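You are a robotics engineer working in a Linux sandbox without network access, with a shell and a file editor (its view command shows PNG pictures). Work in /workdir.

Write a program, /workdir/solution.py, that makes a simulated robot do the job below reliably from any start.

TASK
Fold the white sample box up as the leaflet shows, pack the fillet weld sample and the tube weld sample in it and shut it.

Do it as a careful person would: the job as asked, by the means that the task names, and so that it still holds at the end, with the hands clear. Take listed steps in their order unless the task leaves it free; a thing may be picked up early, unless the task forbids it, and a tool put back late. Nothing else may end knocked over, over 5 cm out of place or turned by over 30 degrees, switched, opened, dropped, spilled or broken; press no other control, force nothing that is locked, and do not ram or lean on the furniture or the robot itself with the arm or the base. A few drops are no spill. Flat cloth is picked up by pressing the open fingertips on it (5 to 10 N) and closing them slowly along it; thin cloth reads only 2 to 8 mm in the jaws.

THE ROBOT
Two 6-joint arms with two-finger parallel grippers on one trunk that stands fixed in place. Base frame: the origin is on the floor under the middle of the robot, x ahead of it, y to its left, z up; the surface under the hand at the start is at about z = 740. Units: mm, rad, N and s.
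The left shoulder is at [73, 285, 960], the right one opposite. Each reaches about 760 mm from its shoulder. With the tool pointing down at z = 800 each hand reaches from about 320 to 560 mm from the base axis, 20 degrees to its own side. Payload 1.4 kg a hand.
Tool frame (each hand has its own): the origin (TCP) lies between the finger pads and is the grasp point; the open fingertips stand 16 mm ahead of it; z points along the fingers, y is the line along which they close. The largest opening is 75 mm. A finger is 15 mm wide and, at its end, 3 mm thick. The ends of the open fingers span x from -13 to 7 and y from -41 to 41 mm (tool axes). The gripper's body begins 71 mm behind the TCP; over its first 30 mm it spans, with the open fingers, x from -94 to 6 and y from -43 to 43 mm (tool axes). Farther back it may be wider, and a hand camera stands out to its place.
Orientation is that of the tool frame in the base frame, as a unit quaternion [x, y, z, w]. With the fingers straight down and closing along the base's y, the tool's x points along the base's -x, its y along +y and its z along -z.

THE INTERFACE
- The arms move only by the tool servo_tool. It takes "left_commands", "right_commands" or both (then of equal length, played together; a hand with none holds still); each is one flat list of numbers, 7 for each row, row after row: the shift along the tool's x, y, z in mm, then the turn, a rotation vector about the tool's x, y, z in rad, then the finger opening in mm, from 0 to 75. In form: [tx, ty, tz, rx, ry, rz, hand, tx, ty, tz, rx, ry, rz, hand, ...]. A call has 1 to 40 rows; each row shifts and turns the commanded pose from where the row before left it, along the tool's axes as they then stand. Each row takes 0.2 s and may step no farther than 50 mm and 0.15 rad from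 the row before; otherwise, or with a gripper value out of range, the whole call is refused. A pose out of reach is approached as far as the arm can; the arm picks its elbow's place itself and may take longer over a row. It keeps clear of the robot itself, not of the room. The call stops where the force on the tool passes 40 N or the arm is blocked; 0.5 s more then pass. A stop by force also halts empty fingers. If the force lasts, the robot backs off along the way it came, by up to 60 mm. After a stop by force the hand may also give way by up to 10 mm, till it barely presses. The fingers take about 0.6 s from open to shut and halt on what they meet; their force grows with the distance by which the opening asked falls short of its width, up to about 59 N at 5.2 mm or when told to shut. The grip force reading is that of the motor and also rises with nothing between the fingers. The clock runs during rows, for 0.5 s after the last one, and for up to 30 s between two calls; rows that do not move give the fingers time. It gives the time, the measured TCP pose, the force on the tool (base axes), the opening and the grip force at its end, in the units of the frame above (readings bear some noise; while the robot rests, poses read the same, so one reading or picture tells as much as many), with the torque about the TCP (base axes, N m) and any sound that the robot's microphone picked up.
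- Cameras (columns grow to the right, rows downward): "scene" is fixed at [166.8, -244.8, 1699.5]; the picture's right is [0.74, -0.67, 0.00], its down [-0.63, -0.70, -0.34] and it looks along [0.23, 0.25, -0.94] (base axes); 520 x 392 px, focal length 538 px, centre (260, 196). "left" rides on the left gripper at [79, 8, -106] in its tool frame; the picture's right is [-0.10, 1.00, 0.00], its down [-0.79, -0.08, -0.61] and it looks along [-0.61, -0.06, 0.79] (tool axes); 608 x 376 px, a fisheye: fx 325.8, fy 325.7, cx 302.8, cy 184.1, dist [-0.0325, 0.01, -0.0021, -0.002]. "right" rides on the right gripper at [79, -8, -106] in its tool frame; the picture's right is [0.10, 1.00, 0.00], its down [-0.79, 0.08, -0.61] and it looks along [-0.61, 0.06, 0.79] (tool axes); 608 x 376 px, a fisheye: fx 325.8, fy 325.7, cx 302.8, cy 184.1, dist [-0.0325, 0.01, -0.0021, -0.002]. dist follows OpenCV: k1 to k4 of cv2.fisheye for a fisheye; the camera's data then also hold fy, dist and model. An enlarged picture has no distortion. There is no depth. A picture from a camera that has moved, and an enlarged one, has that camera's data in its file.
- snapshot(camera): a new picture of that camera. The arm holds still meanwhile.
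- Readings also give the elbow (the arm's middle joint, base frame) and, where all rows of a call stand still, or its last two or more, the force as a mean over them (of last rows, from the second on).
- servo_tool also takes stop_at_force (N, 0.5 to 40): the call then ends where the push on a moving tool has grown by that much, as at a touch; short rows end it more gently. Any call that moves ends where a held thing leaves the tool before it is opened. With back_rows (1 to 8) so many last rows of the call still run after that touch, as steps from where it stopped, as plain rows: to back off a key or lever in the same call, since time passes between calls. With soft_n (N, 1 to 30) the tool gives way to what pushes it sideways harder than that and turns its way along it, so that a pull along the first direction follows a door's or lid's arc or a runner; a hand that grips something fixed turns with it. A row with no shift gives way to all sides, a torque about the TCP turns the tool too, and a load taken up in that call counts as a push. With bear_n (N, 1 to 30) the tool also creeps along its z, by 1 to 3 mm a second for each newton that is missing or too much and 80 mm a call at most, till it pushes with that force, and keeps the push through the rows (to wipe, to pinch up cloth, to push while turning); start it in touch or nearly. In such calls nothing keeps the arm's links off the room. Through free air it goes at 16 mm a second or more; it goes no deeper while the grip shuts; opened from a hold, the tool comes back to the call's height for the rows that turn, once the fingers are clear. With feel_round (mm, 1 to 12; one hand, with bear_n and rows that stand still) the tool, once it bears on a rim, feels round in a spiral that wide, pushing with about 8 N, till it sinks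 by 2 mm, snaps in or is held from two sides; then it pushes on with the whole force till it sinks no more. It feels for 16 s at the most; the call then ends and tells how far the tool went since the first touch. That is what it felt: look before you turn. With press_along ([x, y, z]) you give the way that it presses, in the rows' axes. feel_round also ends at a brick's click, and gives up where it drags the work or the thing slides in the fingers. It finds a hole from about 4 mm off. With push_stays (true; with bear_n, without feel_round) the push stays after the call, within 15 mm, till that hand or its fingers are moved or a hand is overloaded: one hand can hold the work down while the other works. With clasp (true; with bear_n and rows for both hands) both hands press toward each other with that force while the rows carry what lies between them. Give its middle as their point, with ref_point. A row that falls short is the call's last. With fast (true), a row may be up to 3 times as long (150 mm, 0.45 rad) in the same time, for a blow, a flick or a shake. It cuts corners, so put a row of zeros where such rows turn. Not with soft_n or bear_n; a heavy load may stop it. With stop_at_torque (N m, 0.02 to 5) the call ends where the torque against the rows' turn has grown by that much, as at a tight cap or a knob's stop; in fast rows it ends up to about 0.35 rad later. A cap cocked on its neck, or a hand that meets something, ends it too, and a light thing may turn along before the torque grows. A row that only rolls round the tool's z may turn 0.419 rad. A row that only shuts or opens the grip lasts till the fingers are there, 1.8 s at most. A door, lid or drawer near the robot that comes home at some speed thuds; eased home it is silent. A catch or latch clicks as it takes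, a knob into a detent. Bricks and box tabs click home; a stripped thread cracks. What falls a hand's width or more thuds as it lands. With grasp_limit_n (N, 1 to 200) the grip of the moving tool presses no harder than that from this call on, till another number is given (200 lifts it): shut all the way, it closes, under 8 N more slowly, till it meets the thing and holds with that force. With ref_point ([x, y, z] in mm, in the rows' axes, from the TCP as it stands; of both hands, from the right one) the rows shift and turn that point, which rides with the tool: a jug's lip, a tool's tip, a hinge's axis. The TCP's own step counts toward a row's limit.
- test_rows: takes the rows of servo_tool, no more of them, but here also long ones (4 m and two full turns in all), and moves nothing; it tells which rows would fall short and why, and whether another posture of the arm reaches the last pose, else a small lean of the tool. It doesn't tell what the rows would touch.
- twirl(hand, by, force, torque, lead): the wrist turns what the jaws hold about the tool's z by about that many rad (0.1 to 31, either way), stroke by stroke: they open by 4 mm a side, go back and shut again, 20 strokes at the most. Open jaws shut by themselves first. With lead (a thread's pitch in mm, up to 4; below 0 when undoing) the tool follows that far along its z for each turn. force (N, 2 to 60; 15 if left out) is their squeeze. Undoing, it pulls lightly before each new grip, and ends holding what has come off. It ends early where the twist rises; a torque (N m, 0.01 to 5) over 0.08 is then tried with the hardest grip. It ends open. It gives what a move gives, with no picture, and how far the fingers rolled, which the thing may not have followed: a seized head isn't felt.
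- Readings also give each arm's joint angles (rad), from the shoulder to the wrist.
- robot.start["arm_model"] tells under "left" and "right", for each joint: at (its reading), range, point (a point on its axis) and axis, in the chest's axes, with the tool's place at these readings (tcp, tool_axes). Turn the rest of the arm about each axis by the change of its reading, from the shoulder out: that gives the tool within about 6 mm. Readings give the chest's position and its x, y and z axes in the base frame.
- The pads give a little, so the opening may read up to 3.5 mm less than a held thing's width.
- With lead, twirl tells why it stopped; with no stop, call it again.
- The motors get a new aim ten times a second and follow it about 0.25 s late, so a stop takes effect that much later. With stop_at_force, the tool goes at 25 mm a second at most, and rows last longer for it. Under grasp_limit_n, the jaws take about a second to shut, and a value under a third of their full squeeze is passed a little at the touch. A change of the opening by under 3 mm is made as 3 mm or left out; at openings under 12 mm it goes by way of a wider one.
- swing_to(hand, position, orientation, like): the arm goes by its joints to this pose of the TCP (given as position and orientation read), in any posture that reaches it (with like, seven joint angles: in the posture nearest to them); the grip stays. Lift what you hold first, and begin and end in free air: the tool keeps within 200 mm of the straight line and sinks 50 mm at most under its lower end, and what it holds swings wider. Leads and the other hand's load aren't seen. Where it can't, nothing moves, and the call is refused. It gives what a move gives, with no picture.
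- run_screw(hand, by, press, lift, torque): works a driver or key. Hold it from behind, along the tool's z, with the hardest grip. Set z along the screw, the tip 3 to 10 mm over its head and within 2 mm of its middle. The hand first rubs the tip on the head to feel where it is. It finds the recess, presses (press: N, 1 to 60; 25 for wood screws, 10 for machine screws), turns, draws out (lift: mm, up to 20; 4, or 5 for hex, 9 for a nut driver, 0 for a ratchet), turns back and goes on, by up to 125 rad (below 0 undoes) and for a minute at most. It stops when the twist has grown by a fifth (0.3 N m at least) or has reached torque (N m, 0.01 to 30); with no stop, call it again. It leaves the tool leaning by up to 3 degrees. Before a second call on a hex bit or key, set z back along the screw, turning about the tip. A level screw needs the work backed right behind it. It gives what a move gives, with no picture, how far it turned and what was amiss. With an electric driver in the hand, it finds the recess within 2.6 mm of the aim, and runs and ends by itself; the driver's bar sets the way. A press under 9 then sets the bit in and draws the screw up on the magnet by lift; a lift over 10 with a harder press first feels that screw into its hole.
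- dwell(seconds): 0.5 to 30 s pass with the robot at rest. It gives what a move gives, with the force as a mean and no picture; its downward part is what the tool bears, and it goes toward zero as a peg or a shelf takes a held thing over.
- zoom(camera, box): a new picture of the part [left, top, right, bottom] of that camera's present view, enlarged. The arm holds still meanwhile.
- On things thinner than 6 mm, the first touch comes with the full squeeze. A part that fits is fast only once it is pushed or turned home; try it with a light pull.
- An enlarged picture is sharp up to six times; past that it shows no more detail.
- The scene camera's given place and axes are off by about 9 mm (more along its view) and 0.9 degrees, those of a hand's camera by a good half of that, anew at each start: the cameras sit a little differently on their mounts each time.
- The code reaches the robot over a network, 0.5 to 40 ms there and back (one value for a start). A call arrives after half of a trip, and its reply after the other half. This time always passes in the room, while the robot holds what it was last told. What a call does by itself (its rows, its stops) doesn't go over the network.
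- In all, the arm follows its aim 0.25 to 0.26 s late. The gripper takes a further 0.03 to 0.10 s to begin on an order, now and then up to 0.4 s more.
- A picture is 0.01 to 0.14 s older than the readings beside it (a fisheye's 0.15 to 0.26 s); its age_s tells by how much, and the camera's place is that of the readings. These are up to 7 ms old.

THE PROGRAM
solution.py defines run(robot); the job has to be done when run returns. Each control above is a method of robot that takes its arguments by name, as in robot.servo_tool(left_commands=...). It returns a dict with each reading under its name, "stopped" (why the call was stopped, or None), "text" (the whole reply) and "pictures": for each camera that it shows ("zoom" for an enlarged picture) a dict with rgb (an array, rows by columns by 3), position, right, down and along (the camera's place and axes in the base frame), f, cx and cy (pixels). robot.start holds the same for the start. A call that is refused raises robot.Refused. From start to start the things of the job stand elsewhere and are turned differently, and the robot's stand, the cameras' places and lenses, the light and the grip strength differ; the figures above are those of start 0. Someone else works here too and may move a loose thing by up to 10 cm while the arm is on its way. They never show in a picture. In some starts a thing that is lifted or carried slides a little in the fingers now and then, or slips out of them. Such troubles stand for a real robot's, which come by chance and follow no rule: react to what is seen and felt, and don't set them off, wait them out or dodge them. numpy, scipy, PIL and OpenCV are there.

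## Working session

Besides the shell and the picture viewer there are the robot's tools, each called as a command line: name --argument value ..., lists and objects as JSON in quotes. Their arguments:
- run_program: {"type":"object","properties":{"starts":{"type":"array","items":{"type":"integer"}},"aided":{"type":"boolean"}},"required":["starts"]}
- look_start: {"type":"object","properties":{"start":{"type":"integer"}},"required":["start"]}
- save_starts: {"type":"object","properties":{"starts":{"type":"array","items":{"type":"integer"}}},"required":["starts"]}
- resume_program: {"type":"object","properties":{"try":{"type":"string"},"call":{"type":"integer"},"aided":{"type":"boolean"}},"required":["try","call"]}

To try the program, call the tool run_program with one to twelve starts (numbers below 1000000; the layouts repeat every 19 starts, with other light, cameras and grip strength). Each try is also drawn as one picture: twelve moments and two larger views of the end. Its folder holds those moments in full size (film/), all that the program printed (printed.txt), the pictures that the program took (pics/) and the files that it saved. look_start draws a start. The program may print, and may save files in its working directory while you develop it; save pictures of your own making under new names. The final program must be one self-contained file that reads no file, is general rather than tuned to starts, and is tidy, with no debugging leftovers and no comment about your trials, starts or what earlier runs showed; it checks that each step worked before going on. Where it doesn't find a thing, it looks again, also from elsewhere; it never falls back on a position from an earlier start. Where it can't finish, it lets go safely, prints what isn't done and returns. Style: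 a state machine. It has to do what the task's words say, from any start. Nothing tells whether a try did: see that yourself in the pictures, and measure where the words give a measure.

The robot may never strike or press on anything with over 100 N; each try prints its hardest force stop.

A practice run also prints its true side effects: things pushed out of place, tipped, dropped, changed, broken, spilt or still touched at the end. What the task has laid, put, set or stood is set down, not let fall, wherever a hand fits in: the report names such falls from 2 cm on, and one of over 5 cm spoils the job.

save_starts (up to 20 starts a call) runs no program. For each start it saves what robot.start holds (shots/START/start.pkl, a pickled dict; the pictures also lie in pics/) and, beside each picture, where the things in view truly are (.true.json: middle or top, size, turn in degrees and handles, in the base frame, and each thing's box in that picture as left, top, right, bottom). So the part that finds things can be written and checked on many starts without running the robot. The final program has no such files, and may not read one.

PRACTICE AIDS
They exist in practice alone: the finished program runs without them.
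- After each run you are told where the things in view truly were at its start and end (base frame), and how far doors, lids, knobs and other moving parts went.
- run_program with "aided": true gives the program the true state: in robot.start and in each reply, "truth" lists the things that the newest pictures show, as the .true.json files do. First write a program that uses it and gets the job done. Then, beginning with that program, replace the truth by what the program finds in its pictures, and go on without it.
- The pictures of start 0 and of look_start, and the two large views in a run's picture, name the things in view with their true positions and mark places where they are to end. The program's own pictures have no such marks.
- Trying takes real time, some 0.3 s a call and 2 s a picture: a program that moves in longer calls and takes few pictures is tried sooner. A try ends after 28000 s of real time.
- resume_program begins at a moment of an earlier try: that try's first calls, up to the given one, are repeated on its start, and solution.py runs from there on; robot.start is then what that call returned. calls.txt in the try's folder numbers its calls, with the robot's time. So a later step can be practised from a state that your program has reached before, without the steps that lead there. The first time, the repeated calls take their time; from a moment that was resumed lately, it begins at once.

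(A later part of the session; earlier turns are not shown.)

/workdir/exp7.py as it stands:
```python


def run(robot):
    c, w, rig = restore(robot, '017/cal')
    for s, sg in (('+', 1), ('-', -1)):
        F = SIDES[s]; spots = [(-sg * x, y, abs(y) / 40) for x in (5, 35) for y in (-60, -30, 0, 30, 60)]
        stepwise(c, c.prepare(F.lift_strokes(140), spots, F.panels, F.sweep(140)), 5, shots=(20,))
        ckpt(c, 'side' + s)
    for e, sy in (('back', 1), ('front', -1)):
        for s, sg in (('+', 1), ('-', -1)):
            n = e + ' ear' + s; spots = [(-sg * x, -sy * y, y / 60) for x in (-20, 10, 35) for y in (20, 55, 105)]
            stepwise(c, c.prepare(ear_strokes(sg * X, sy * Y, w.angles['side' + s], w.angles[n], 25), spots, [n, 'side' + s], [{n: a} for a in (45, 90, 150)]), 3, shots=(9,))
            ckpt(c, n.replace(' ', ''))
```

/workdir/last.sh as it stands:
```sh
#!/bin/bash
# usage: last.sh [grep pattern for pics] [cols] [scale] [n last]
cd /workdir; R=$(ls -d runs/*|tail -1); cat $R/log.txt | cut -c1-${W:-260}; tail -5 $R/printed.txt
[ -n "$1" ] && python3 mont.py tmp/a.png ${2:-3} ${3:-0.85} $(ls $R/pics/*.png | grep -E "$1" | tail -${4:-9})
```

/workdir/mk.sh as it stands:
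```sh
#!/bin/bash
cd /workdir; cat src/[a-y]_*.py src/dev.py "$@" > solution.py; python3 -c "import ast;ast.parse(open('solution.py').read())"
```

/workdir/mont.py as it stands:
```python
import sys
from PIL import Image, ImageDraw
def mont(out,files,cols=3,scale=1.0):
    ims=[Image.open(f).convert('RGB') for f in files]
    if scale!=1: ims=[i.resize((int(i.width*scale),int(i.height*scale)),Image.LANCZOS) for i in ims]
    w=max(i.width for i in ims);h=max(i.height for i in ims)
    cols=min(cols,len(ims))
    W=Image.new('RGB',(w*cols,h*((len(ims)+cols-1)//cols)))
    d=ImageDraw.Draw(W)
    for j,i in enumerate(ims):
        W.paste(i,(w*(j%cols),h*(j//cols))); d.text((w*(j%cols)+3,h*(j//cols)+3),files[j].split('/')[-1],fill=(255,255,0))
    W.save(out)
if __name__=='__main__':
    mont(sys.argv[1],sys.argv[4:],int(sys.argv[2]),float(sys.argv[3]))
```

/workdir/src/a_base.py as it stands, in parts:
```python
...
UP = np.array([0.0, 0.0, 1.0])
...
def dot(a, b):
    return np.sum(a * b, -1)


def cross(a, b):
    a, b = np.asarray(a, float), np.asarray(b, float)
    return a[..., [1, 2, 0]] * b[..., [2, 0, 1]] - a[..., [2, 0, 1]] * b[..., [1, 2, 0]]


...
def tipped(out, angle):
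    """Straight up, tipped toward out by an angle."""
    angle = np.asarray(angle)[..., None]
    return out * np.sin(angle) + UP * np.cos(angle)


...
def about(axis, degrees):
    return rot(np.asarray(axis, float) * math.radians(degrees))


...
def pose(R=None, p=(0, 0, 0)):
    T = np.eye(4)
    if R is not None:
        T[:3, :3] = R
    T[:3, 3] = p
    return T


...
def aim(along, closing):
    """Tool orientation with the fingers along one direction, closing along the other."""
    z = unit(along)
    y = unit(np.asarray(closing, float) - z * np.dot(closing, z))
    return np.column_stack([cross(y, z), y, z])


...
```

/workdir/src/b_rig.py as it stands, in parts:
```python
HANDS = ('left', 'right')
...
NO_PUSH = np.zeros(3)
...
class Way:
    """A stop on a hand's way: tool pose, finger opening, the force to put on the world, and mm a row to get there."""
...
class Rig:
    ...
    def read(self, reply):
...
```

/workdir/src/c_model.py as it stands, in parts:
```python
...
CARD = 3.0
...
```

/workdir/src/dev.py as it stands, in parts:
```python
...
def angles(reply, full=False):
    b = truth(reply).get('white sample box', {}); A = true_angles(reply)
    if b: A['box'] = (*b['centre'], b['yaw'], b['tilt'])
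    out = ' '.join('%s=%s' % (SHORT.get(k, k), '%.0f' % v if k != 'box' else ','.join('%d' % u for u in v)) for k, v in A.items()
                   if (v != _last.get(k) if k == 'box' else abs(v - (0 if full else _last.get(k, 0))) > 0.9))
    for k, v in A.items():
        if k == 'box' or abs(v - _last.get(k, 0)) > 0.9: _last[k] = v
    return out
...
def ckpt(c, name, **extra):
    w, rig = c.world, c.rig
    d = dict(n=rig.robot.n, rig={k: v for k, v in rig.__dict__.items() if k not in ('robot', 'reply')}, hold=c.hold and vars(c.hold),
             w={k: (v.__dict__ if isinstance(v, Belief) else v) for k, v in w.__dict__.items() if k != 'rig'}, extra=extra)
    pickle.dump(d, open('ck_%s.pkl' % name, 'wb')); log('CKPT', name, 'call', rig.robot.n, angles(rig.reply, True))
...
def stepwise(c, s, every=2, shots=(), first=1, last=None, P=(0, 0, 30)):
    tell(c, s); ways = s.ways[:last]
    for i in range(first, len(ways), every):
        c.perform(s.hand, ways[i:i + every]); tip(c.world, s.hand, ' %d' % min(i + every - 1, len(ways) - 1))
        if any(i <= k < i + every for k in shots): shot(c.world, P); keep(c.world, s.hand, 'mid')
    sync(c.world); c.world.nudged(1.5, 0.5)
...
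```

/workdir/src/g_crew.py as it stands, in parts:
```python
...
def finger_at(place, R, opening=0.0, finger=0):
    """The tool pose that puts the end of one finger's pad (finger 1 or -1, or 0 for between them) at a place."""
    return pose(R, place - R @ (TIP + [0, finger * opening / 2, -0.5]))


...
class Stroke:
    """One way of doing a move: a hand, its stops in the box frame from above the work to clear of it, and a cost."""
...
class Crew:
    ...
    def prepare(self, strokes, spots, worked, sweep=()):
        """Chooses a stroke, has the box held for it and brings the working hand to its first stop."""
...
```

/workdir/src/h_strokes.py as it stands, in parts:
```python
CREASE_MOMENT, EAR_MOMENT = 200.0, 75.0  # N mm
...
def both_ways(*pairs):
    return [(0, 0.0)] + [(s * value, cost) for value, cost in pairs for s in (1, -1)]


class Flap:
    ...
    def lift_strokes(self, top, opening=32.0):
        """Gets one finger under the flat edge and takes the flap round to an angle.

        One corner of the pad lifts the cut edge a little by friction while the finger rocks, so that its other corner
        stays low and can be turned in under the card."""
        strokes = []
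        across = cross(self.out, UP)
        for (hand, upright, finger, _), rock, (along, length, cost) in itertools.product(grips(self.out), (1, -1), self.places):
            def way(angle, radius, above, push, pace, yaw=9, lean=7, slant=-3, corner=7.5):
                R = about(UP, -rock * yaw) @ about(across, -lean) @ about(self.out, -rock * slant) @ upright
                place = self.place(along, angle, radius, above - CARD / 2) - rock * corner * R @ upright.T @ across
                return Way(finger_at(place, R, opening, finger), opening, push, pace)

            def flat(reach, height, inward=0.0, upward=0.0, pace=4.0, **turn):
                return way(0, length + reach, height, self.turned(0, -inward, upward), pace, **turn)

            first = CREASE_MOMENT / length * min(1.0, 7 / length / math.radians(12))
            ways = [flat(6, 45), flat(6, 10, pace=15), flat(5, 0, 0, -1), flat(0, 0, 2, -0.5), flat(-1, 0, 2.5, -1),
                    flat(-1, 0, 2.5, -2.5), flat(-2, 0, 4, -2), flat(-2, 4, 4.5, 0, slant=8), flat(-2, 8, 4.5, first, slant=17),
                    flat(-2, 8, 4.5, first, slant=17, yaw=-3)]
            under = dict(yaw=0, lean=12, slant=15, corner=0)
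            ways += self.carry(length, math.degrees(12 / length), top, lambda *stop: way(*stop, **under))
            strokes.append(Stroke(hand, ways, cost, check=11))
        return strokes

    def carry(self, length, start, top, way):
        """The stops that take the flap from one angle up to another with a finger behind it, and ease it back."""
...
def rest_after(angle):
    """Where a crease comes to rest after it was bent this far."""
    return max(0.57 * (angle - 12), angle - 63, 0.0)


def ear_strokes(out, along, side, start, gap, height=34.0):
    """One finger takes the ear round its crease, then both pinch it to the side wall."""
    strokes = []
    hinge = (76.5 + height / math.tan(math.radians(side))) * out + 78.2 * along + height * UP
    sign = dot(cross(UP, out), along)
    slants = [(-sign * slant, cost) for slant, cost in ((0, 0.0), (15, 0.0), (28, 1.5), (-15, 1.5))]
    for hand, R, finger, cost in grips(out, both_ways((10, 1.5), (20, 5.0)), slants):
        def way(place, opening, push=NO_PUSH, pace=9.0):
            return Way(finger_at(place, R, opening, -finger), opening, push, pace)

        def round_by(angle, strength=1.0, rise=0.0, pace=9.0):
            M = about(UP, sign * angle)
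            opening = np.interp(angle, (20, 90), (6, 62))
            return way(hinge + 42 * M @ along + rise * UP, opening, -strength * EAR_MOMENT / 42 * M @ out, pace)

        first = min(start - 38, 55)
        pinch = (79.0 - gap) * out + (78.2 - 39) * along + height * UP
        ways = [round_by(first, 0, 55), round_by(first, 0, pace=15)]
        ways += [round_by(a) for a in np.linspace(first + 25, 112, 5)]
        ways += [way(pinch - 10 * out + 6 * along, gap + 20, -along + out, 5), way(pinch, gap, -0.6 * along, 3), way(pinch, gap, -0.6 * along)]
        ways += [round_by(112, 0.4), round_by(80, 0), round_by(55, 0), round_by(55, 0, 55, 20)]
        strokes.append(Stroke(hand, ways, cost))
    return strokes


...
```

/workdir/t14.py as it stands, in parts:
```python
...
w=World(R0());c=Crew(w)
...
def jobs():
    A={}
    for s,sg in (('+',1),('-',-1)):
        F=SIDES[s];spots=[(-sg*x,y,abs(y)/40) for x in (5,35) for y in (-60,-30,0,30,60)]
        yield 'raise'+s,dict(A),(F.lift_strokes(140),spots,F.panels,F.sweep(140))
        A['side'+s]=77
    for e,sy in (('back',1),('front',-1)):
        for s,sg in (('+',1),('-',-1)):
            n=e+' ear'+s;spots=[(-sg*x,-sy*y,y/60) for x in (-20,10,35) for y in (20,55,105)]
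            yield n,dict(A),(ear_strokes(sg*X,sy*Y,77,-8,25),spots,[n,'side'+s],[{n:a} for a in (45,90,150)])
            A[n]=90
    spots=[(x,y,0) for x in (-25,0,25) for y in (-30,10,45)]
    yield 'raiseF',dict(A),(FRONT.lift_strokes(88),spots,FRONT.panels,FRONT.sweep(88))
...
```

resume_program --try "017_start1" --call 16 --aided true

```text
start 1: the program crashed; ended at 122 s after 43 calls; force stops 0; side effects: sample box is still touched; picture: runs/023_start1/film.png
truly, at the start (base frame, mm): white sample box middle [375.0, 14.0, 741.0], turned 35.0 degrees; fillet weld sample middle [452.0, -250.0, 749.0], turned 143.0 degrees; white sample box inside top [374.0, 16.0, 743.0], turned 35.0 degrees; tube weld sample middle [317.0, -239.0, 751.0], turned -115.0 degrees; white sample box left back ear middle [227.0, 41.0, 741.0], turned to 0.0 degrees (shut 90.0, open 0.0); white sample box back wall middle [311.0, 105.0, 741.0], turned to -0.0 degrees (shut 90.0, open 0.0); white sample box left side middle [289.0, -47.0, 741.0], turned to -0.0 degrees (shut 90.0, open 0.0); white sample box left lid wing middle [171.0, 139.0, 741.0], turned to 0.0 degrees (shut 90.0, open 0.0); white sample box lid middle [249.0, 191.0, 741.0], turned to 0.0 degrees (shut 90.0, open 0.0); white sample box right back ear middle [398.0, 163.0, 741.0], turned to 0.0 degrees (shut 90.0, open 0.0); white sample box left front ear middle [351.0, -134.0, 741.0], turned to -0.0 degrees (shut 90.0, open 0.0); white sample box right side middle [461.0, 76.0, 741.0], turned to -0.0 degrees (shut 90.0, open 0.0); white sample box front wall middle [439.0, -76.0, 741.0], turned to -0.0 degrees (shut 90.0, open 0.0); white sample box right lid wing middle [324.0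, 248.0, 741.0], turned to 0.0 degrees (shut 90.0, open 0.0); white sample box wall top middle [458.0, -102.0, 741.0], turned to -0.0 degrees (shut 90.0, open 0.0); white sample box inner wall middle [476.0, -128.0, 741.0], turned to -0.0 degrees (shut 90.0, open 0.0)
truly, at the end (base frame, mm): white sample box middle [370.0, 13.0, 741.0], turned 38.0 degrees; fillet weld sample middle [452.0, -250.0, 749.0], turned 143.0 degrees; white sample box inside top [369.0, 14.0, 743.0], turned 38.0 degrees; tube weld sample middle [317.0, -239.0, 751.0], turned -115.0 degrees; white sample box left side middle [287.0, -53.0, 742.0], turned to 0.0 degrees (shut 90.0, open 0.0); white sample box right back ear middle [370.0, 151.0, 769.0], turned to 1.0 degrees (shut 90.0, open 0.0); white sample box front wall middle [438.0, -74.0, 742.0], turned to 0.5 degrees (shut 90.0, open 0.0); white sample box left front ear middle [354.0, -137.0, 742.0], turned to 0.7 degrees (shut 90.0, open 0.0); white sample box wall top middle [459.0, -100.0, 742.0], turned to -0.0 degrees (shut 90.0, open 0.0); white sample box back wall middle [301.0, 99.0, 742.0], turned to 0.0 degrees (shut 90.0, open 0.0); white sample box right side middle [438.0, 66.0, 769.0], turned to 69.4 degrees (shut 90.0, open 0.0); white sample box left back ear middle [220.0, 31.0, 742.0], turned to 0.0 degrees (shut 90.0, open 0.0); white sample box right lid wing middle [307.0, 243.0, 742.0], turned to 0.0 degrees (shut 90.0, open 0.0); white sample box right front ear middle [505.0, -18.0, 768.0], turned to -1.2 degrees (shut 90.0, open 0.0); white sample box inner wall middle [478.0, -125.0, 742.0], turned to -0.0 degrees (shut 90.0, open 0.0); white sample box lid middle [235.0, 182.0, 742.0], turned to -0.0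 degrees (shut 90.0, open 0.0)
truly, parts that move: white sample box left back ear turns from 90 (shut) to 0 (open) degrees: 0 at the start, 0 to 0 on the way, 0 at the end; white sample box back wall turns from 90 (shut) to 0 (open) degrees: -0 at the start, -1.6 to -0 on the way, 0 at the end; white sample box left side turns from 90 (shut) to 0 (open) degrees: -0 at the start, -0 to 7.6 on the way, 0 at the end; white sample box left lid wing turns from 90 (shut) to 0 (open) degrees: 0 at the start, 0 to 0 on the way, 0 at the end; white sample box lid turns from 90 (shut) to 0 (open) degrees: 0 at the start, 0 to 1.2 on the way, -0 at the end; white sample box right back ear turns from 90 (shut) to 0 (open) degrees: 0 at the start, -1.9 to 10.8 on the way, 1 at the end; white sample box left front ear turns from 90 (shut) to 0 (open) degrees: -0 at the start, -0 to 0.7 on the way, 0.7 at the end; white sample box right side turns from 90 (shut) to 0 (open) degrees: -0 at the start, -0 to 135.5 on the way, 69.4 at the end
Traceback (most recent call last):
  File "solution.py", line 1339, in run
    stepwise(c, c.prepare(ear_strokes(sg * X, sy * Y, w.angles['side' + s], w.angles[n], 25), spots, [n, 'side' + s], [{n: a} for a in (45, 90, 150)]), 3, shots=(9,))
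                          ~~~~~~~~~~~^^^^^^^^^^^^^^^^^^^^^^^^^^^^^^^^^^^^^^^^^^^^^^^^^^^^^^^
  File "solution.py", line 1189, in ear_strokes
    hinge = (76.5 + height / math.tan(math.radians(side))) * out + 78.2 * along + height * UP
                    ~~~~~~~^~~~~~~~~~~~~~~~~~~~~~~~~~~~~~
ZeroDivisionError: float division by zero
```

```bash
cd /workdir; W=150 ./last.sh | grep -v -e 'look.*share 0.[89]'
```

```text
stroke left z[ -1   1 -10] x[ 2 10  1] hold [-35. -30.] z[  3   2 -10] felt [ -0.  -0. -16.]
 5 l tip [119.3  37.3   3.9] w 32 miss [ 0  0 -2] felt [-2  0 -3] | box=375,14,741,35,0
 10 l tip [115.3  36.   13.6] w 32 miss [-2 -8  0] felt [-5 -1  3] | S+=10 box=374,14,741,36,0
 15 l tip [80.4 32.2 52.2] w 32 miss [-7 -4 -6] felt [-6 -2 -1] | S+=65 box=372,14,741,37,0
 20 l tip [30.6 29.6 33.3] w 32 miss [ 2 -2 -3] felt [-3 -1 -5] | S+=136 be+=-2 fe+=-2
 25 l tip [93.6 28.3 97.9] w 32 miss [-1  0  1] felt [0 0 0] | S+=69
CKPT side+ call 29 S+=69 be+=-1 fe+=-1
  look 33 left  share 0.75 seen 508 moved [-0.8  0.1 -0.9] boxerr [1.4 0.3 0.2]
  look 37 right  share 0.69 seen 235 moved [ 0.2  0.1 -0.2] boxerr [0.7 0.3 0.1]
stroke right z[  1  -1 -10] x[ 2 10 -1] hold [35. 30.] z[ -2  -3 -10] felt [ -0.   0. -17.]
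 5 r tip [-119.8  -37.1    4.6] w 32 miss [ 0 -1 -2] felt [ 3  0 -4] | 
 10 r tip [-116.7  -33.4   12.2] w 32 miss [4 5 2] felt [5 2 2] | S-=8
 15 r tip [-33.7 -31.8  64.1] w 32 miss [-38   3 -17] felt [-1 -1  2] | S-=-0
 20 r tip [-13.9 -35.5  28.1] w 32 miss [-19   7   2] felt [-1  0  1] | 
 25 r tip [-91.7 -28.9  98.8] w 32 miss [-1  1  0] felt [0 0 0] | 
CKPT side- call 44 S+=69 be+=-1 fe+=-1
  look 48 right  share 0.70 seen 237 moved [-0.  -0.1  0.4] boxerr [1.1 1.7 0.4]
stroke left z[  0  -3 -10] x[ 0 10 -3] hold [-35. -20.] z[  3   2 -10] felt [ -0.  -0. -16.]
 3 l tip [ 75.7 119.3  34.5] w 6 miss [ 4 -1  0] felt [-1 -1 -2] | S+=95 be+=11
 6 l tip [101.1  81.3  34.1] w 62 miss [-19 -18   0] felt [-3 -5 -1] | S+=106 B=-2 L=1 box=372,13,742,37,0
 9 l tip [81.6 39.9 37.8] w 24 miss [-14  -1  -4] felt [-3 -1 -1] | S+=104 be+=1 B=0 L=-0 box=372,13,741,37,0
 12 l tip [84.4 87.4 39.8] w 34 miss [-12  14  -6] felt [-2  1  0] | be+=3 box=370,13,741,38,0
 13 l tip [ 75.9 104.2  89.6] w 34 miss [-4 -2 -1] felt [0 0 0] | S+=69 be+=1
CKPT backear+ call 59 S+=69 be+=1 fe+=-1
                          ~~~~~~~~~~~^^^^^^^^^^^^^^^^^^^^^^^^^^^^^^^^^^^^^^^^^^^^^^^^^^^^^^^
  File "solution.py", line 1189, in ear_strokes
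    hinge = (76.5 + height / math.tan(math.radians(side))) * out + 78.2 * along + height * UP
                    ~~~~~~~^~~~~~~~~~~~~~~~~~~~~~~~~~~~~~
ZeroDivisionError: float division by zero
```

```bash
cd /workdir; python3 - <<'E'
s=open('src/h_strokes.py').read()
s=s.replace('''flat(-2, 4, 4.5, 0, slant=8), flat(-2, 8, 4.5, first, slant=17),
                    flat(-2, 8, 4.5, first, slant=17, yaw=-3)]
            under = dict(yaw=0, lean=12, slant=15, corner=0)
            ways += self.carry(length, math.degrees(12 / length), top, lambda *stop: way(*stop, **under))''','''flat(-2, 4, 4.5, 0, slant=9), flat(-2, 8, 4.5, first, slant=21),
                    flat(-2, 8, 4.5, first, slant=21, yaw=-3)]
            ways += self.carry(length, math.degrees(13 / length), top, lambda *stop: way(*stop, yaw=-2, lean=11, slant=21))''')
s=s.replace("slant=-3, corner=7.5):","slant=-3):").replace("- rock * corner * R @","- rock * 4 * R @")
a=s.index("def ear_strokes(");b=s.index("SIDES = ")
s=s[:a]+'''def ear_strokes(out, along, side, start, top):
    """The hand pinches an ear from above and turns with it about its crease, past square and back."""
    strokes = []
    foot, sign = 76.5 * out + 78.2 * along + CARD / 2 * UP, dot(cross(UP, out), along)
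    for hand, finger, (tilt, tilt_cost), (head_start, cost), wall in itertools.product(
            HANDS, (1, -1), both_ways((14, 2.0)), ((0, 0.0), (15, 1.5), (28, 5.0)), (84, 74)):
        def way(angle, opening, rise=0.0, pace=9.0, wall=wall, ahead=0.0):
            crease = tipped(out, math.radians(90 - wall))
            face = cross(along, crease)
            R = about(face, tilt) @ aim(-crease, finger * face)
            reach = 43.0 if dot(R[:, 0], along) > 0 else 38.0
            place = foot + about(crease, sign * angle) @ (reach * along + 37 * crease) + rise * UP
            return Way(finger_at(place, about(crease, sign * (angle + ahead)) @ R), opening, pace=pace)

        first = max(start, 0) + head_start
        ways = [way(start, 36, 45, wall=side, ahead=first - start), way(start, 36, 0, 12, side, first - start),
                way(start, 12, 0, 6, side, first - start), way(first + 2, 0, 0, 3, side), way(first + 2, 0, 0, 3, side)]
        ways += [way(a, 0) for a in np.linspace(first + 15, top, 2 + int((top - first) / 20))]
        ways += [way(a, 0) for a in np.linspace(top, 90, 4)[1:]] + [way(90, 26, 0, 6), way(90, 26, 45, 15)]
        strokes.append(Stroke(hand, ways, cost + tilt_cost + (wall < 80), check=4))
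    return strokes


'''+s[b:]
open('src/h_strokes.py','w').write(s)
s=open('t14.py').read()
s=s.replace("77,-8,25)","70,-2,155)").replace("A['side'+s]=77","A['side'+s]=70").replace("for y in (20,55,105)]","for y in (20,55,105,165)]")
open('t14.py','w').write(s)
s=open('exp7.py').read()
s=s.replace("w.angles[n], 25)","w.angles[n], 155)").replace("for y in (20, 55, 105)]","for y in (20, 55, 105, 165)]").replace("3, shots=(9,)","5, shots=(12,)")
open('exp7.py','w').write(s)
E
python3 t14.py 375 14 35; python3 t14.py 365 40 15; python3 t14.py 365 40 0;  ./mk.sh exp7.py
```

```text
raise+ 7 l z[ -1   1 -10] x[ 2 10  1] hold [-35. -30.] z[  3   2 -10] 0.9s
raise- 7 r z[  1  -1 -10] x[ 2 10 -1] hold [35.  0.] z[  0  -3 -10] 1.5s
back ear+ 30 l z[-3  2 -9] x[ 1 10  2] hold [-10. -55.] z[  0   0 -10] 0.6s
back ear- NONE 0.1s
front ear+ NONE 0.1s
front ear- 8 r z[ 3  0 -9] x[ 0 10  0] hold [ 10. 105.] z[  0  -3 -10] 1.6s
raiseF 7 r z[ -1   1 -10] x[-10  -2   1] hold [25. 10.] z[  0   0 -10] 0.5s
raise+ 8 l z[ -1   1 -10] x[ 2 10  1] hold [-35.   0.] z[  3   0 -10] 0.9s
raise- 9 r z[  1  -1 -10] x[ -2 -10   1] hold [35. 30.] z[  0  -3 -10] 1.3s
back ear+ 11 l z[-3 -2 -9] x[-1 10 -2] hold [ -10. -105.] z[  2   3 -10] 1.7s
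back ear- 35 l z[  2  -2 -10] x[-5 -9  1] hold [  10. -105.] z[  0   3 -10] 0.6s
front ear+ NONE 0.1s
front ear- 10 r z[ 3  0 -9] x[-2 10 -1] hold [ 10. 105.] z[  0  -3 -10] 1.6s
raiseF 7 r z[ -1   1 -10] x[-10  -2   1] hold [ 0. 45.] z[ -3  -2 -10] 0.6s
raise+ 9 l z[ -1   1 -10] x[ -2 -10  -1] hold [-35.   0.] z[  3   0 -10] 1.0s
raise- 19 l z[  1   1 -10] x[-2 10  1] hold [ 35. -60.] z[  0   3 -10] 2.1s
back ear+ 16 l z[ -2  -2 -10] x[-5  9 -1] hold [ -10. -105.] z[  0   3 -10] 0.9s
back ear- 10 l z[ 3  0 -9] x[ -2 -10  -1] hold [ -20. -105.] z[  0   3 -10] 1.6s
front ear+ 30 r z[ -2   2 -10] x[-5 -9 -1] hold [ 20. 105.] z[  0  -3 -10] 0.5s
front ear- 14 r z[ 3  0 -9] x[-4  9 -2] hold [ 10. 105.] z[  0  -3 -10] 1.6s
raiseF 8 r z[ -1   1 -10] x[-10  -2   1] hold [-25.  10.] z[  0  -3 -10] 0.7s
```

```bash
cd /workdir; python3 t14.py 365 40 15 "front ear+" | tail -5;  python3 t14.py 365 40 15 "back ear-" | tail -5; python3 t14.py 375 14 35 "back ear-" | tail -5;  python3 t14.py 375 14 35 "back ear+" | tail -5
```

```text
r z[ -2   2 -10] x[-5 -9 -1] bend -5@0 turn -20@0 turnA -16@0
r z[ -2   2 -10] x[-5 -9 -1] bend -5@0 turn -20@12 turnA -16@12
l z[-4 -2 -9] x[-2 -9  3] bend -5@0 turn -24@18 turnA -20@18
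l z[-4 -2 -9] x[-3 -9  4] bend -5@0 turn -24@17 turnA -20@17
l z[-3  0 -9] x[-4 -9  2] bend -5@0 turn -24@0 turnA -20@0
l z[  2  -2 -10] x[-5 -9  1] turn 18@0 turnA 22@0 trunk 4@1 trunkA 4@1
l z[  2  -2 -10] x[-5 -9  1] turn 18@0 turnA 22@0 trunk 4@1 trunkA 4@1
r z[ 3  0 -9] x[-4 -9 -2] trunk -3@1 trunkA -3@1
r z[ 3  0 -9] x[-4 -9 -2] turn 23@12 trunk -3@1 trunkA -3@1
r z[  2  -2 -10] x[-5 -9  1] bend -5@5 turn -1@5 turnA 3@5 trunk 4@1 trunkA 4@1
r z[ 4  2 -9] x[-2 -9 -3] trunk -13@1 trunkA -13@1
r z[ 4  2 -9] x[-2 -9 -3] trunk -13@1 trunkA -13@1
r z[ 4  2 -9] x[-3 -9 -4] trunk -13@1 trunkA -13@1
r z[ 4  2 -9] x[-3 -9 -4] trunk -13@1 trunkA -13@1
r z[ 3  0 -9] x[-4 -9 -2] trunk -16@1 trunkA -16@1
l z[-3  2 -9] x[ 1 10  2] turn 3@13 turnA 7@13
l z[-4  2 -9] x[-2  9  3] turn 1@0 turnA 5@0
l z[-4  2 -9] x[-3  9  4] turn -3@0 turnA 1@0
l z[-3  0 -9] x[ 0 10  0] turn -3@13 turnA 1@13
l z[-3  0 -9] x[-2 10  1] turn -3@13 turnA 1@13
```

```bash
cd /workdir; cp src/h_strokes.py tmp/src_old/h_twist.py; python3 - <<'E'
s=open('src/h_strokes.py').read()
a=s.index("def ear_strokes(");b=s.index("SIDES = ")
s=s[:a]+'''class Ear:
    """An ear on a standing side wall, and finger poses about its crease."""

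    def __init__(self, end, side):
        self.name, self.wall = f'{end} ear{side}', 'side' + side
        self.out = np.array([1.0 if side == '+' else -1.0, 0.0, 0.0])
        self.along = np.array([0.0, 1.0 if end == 'back' else -1.0, 0.0])
        self.sign = dot(cross(self.out, self.along), UP)

    def grips(self, yaws, leans):
        """Hand, orientation, outer finger, the pad's leading point across the tool, and cost."""
        for hand, (ahead, slant, slant_cost), (yaw, yaw_cost), (lean, lean_cost) in itertools.product(
                HANDS, ((1, 0, 0.0), (1, 14, 0.5), (-1, 16, 1.0), (-1, 30, 0.5)), yaws, leans):
            upright = aim(-UP, ahead * cross(-UP, -self.along))
            R = about(UP, self.sign * yaw) @ about(self.along, self.sign * lean) @ about(self.out, -self.sign * slant) @ upright
            yield hand, R, np.sign(upright[:, 1] @ self.out), 7.0 if ahead > 0 else -20.0, slant_cost + yaw_cost[ahead < 0] + lean_cost

    def place(self, wall, angle, radius, height):
        foot = (76.5 + height / math.tan(math.radians(wall))) * self.out + 78.2 * self.along + height * UP
        return foot + about(UP, self.sign * angle) @ (radius * self.along + CARD / 2 * self.out)

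    def push(self, angle, radius):
        return about(UP, self.sign * angle) @ self.out * -EAR_MOMENT / radius

    def turn_strokes(self, wall, start, top):
        """The outer finger, held upright so that the wall does not give way instead, pushes the ear round."""
        strokes = []
        for hand, R, finger, edge, cost in self.grips(((0, (0, 4)), (-25, (1, 99)), (25, (0, 0)), (45, (1, 1))), [(0, 0)]):
            def way(wall, angle, strength=0.0, off=0.0, rise=0.0, pace=8.0):
                place = self.place(wall, angle, 33, 42) + off * about(UP, self.sign * angle) @ self.out + rise * UP
                return Way(pose(R, place - R @ [edge, finger * 31, -6]), 62.0, strength * self.push(angle, 33), pace)

            back = rest_after(top) - 10
            ways = [way(wall, start, 0, 18, 55), way(wall, start, 0, 18, pace=14), way(90, start + 5, 0.7, pace=5)]
            ways += [way(88, a, 1.0) for a in np.linspace(start + 20, top, 5)]
            ways += [way(80, (top + back) / 2, 0.5, pace=12), way(wall, back, 0, 6, pace=12), way(wall, back, 0, 6, 55, 16)]
            strokes.append(Stroke(hand, ways, cost))
        return [s for s in strokes if s.cost < 50]

    def pinch_strokes(self, wall, start, top):
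        """The inner finger takes the ear on past square, then both fingers pinch it to the wall."""
        strokes = []
        for hand, R, finger, edge, cost in self.grips(((0, (0, 0)), (-18, (0, 0)), (15, (2, 2))), both_ways((11, 2.0))):
            def way(place, opening, push=NO_PUSH, pace=8.0):
                return Way(pose(R, place - R @ [edge, -finger * opening / 2, -6]), opening, push, pace)

            def round_by(wall, angle, strength=0.0, off=0.0, rise=0.0, pace=8.0):
                place = self.place(wall, angle, 36, 44) + off * about(UP, self.sign * angle) @ self.out + rise * UP
                return way(place, np.interp(angle, (30, 80), (24, 58)), strength * self.push(angle, 36), pace)

            first = min(start, 70)
            tip = self.place(88, top, 46, 44)
            gap = (79.5 * self.out - tip) @ R[:, 1] * finger
            ways = [round_by(wall, first, 0, 22, 55), round_by(wall, first, 0, 22, pace=14), round_by(85, first + 10, 0.5, 4)]
            ways += [round_by(85, a, 1.0) for a in np.linspace(first + 25, 125, 3)]
            gap = 79.5 - tip @ self.out
            ways += [way(tip - 8 * self.out, gap + 16, -self.along + 0.7 * self.out, 5)] + 2 * [way(tip, gap, -0.7 * self.along, 3)]
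            ways += [round_by(80, 125, 0.5), round_by(wall, 95), round_by(wall, 75, 0, 5), round_by(wall, 75, 0, 5, 55, 16)]
            strokes.append(Stroke(hand, ways, cost))
        return strokes


EARS = [Ear(end, side) for end in ('back', 'front') for side in '+-']
'''+s[b:]
s=s.replace("            gap = (79.5 * self.out - tip) @ R[:, 1] * finger\n","")
open('src/h_strokes.py','w').write(s)
s=open('t14.py').read()
a=s.index("    for e,sy in");b=s.index("    spots=[(x,y,0)")
s=s[:a]+'''    for e in EARS:
        n=e.name;spots=[(-e.out[0]*x,-e.along[1]*y,y/60) for x in (-20,10,35) for y in (20,55,105)]
        yield n+'1',dict(A),(e.turn_strokes(70,0,100),spots,[n,e.wall],[{n:a} for a in (45,90)])
        A[n]=50
        yield n+'2',dict(A),(e.pinch_strokes(70,50,155),spots,[n,e.wall],[{n:a} for a in (90,150)])
        A[n]=90
'''+s[b:]
open('t14.py','w').write(s)
s=open('exp7.py').read()
a=s.index("    for e, sy in")
s=s[:a]+'''    for e in EARS:
        n = e.name; spots = [(-e.out[0] * x, -e.along[1] * y, y / 60) for x in (-20, 10, 35) for y in (20, 55, 105)]
        stepwise(c, c.prepare(e.turn_strokes(w.angles[e.wall], w.angles[n], 100), spots, [n, e.wall], [{n: a} for a in (45, 90)]), 3)
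        stepwise(c, c.prepare(e.pinch_strokes(w.angles[e.wall], w.angles[n], 155), spots, [n, e.wall], [{n: a} for a in (90, 150)]), 3, shots=(8,))
        ckpt(c, n.replace(' ', ''))
'''
open('exp7.py','w').write(s)
E
python3 t14.py 375 14 35; python3 t14.py 365 40 15 | grep ear;  ./mk.sh exp7.py
```

```text
raise+ 7 l z[ -1   1 -10] x[ 2 10  1] hold [-35. -30.] z[  3   2 -10] 0.9s
raise- 7 r z[  1  -1 -10] x[ 2 10 -1] hold [35.  0.] z[  0  -3 -10] 1.6s
back ear+1 7 l z[ 2 -5 -9] x[-4  8 -5] hold [-35. -55.] z[  0   0 -10] 0.9s
back ear+2 7 l z[ 0 -5 -9] x[ 0  9 -5] hold [-10. -55.] z[  0   0 -10] 1.7s
back ear-1 13 l z[-4 -4 -9] x[ 6  6 -5] hold [-20. -55.] z[  2   3 -10] 0.6s
back ear-2 23 l z[-2 -2 -9] x[ 2  9 -3] hold [  35. -105.] z[  0   0 -10] 0.4s
front ear+1 9 r z[ 2  5 -9] x[-4 -8 -5] hold [ 20. 105.] z[  2  -3 -10] 0.6s
front ear+2 10 r z[  2   0 -10] x[ 0 10  0] hold [ 20. 105.] z[  0  -3 -10] 0.9s
front ear-1 10 r z[  1   2 -10] x[4 9 2] hold [10. 20.] z[  0   0 -10] 0.4s
front ear-2 8 r z[  1   2 -10] x[3 9 2] hold [10. 20.] z[  0   0 -10] 1.2s
raiseF 7 r z[ -1   1 -10] x[-10  -2   1] hold [25. 10.] z[  0   0 -10] 0.6s
back ear+1 7 l z[ 2 -5 -9] x[-4  8 -5] hold [-35. -55.] z[  0   0 -10] 0.8s
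back ear+2 7 l z[ 0 -5 -9] x[ 0  9 -5] hold [-10. -55.] z[  0   0 -10] 1.7s
back ear-1 10 l z[ -2  -2 -10] x[ 7  7 -3] hold [ 10. -55.] z[  2   3 -10] 0.4s
back ear-2 11 l z[-2 -5 -9] x[-1  9 -5] hold [ 10. -55.] z[  2   3 -10] 1.2s
front ear+1 9 r z[  0   2 -10] x[ 0 10  2] hold [-10. 105.] z[  0   0 -10] 0.8s
front ear+2 8 r z[  0   0 -10] x[-3 10  0] hold [-10. 105.] z[  2  -3 -10] 1.3s
front ear-1 15 r z[  0   0 -10] x[ 0 10  0] hold [ 10. 105.] z[  0  -3 -10] 0.8s
front ear-2 9 r z[ 0  5 -9] x[ 0 -9 -5] hold [ 10. 105.] z[  0  -3 -10] 1.4s
```

```bash
cd /workdir && ls && wc -l src/*.py && cat mk.sh last.sh
```

```text
exp1.py
exp2.py
exp3.py
exp4.py
exp5.py
exp6.py
exp7.py
exp8.py
geo.py
last.sh
mk.sh
mont.py
pics
rect.py
rect2.py
runs
shots
solution.py
src
start0
t1.py
t10.py
t11.py
t12.py
t13.py
t14.py
t2.py
t3.py
t4.py
t5.py
t6.py
t7.py
t8.py
t9.py
tmp
top.py
viz.py
  126 src/a_base.py
  160 src/b_rig.py
   88 src/c_model.py
  179 src/d_fit.py
  115 src/dev.py
  243 src/e_world.py
  111 src/f_plan.py
  191 src/g_crew.py
  150 src/h_strokes.py
 1363 total
#!/bin/bash
cd /workdir; cat src/[a-y]_*.py src/dev.py "$@" > solution.py; python3 -c "import ast;ast.parse(open('solution.py').read())"
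#!/bin/bash
# usage: last.sh [grep pattern for pics] [cols] [scale] [n last]
cd /workdir; R=$(ls -d runs/*|tail -1); cat $R/log.txt | cut -c1-${W:-260}; tail -5 $R/printed.txt
[ -n "$1" ] && python3 mont.py tmp/a.png ${2:-3} ${3:-0.85} $(ls $R/pics/*.png | grep -E "$1" | tail -${4:-9})
```

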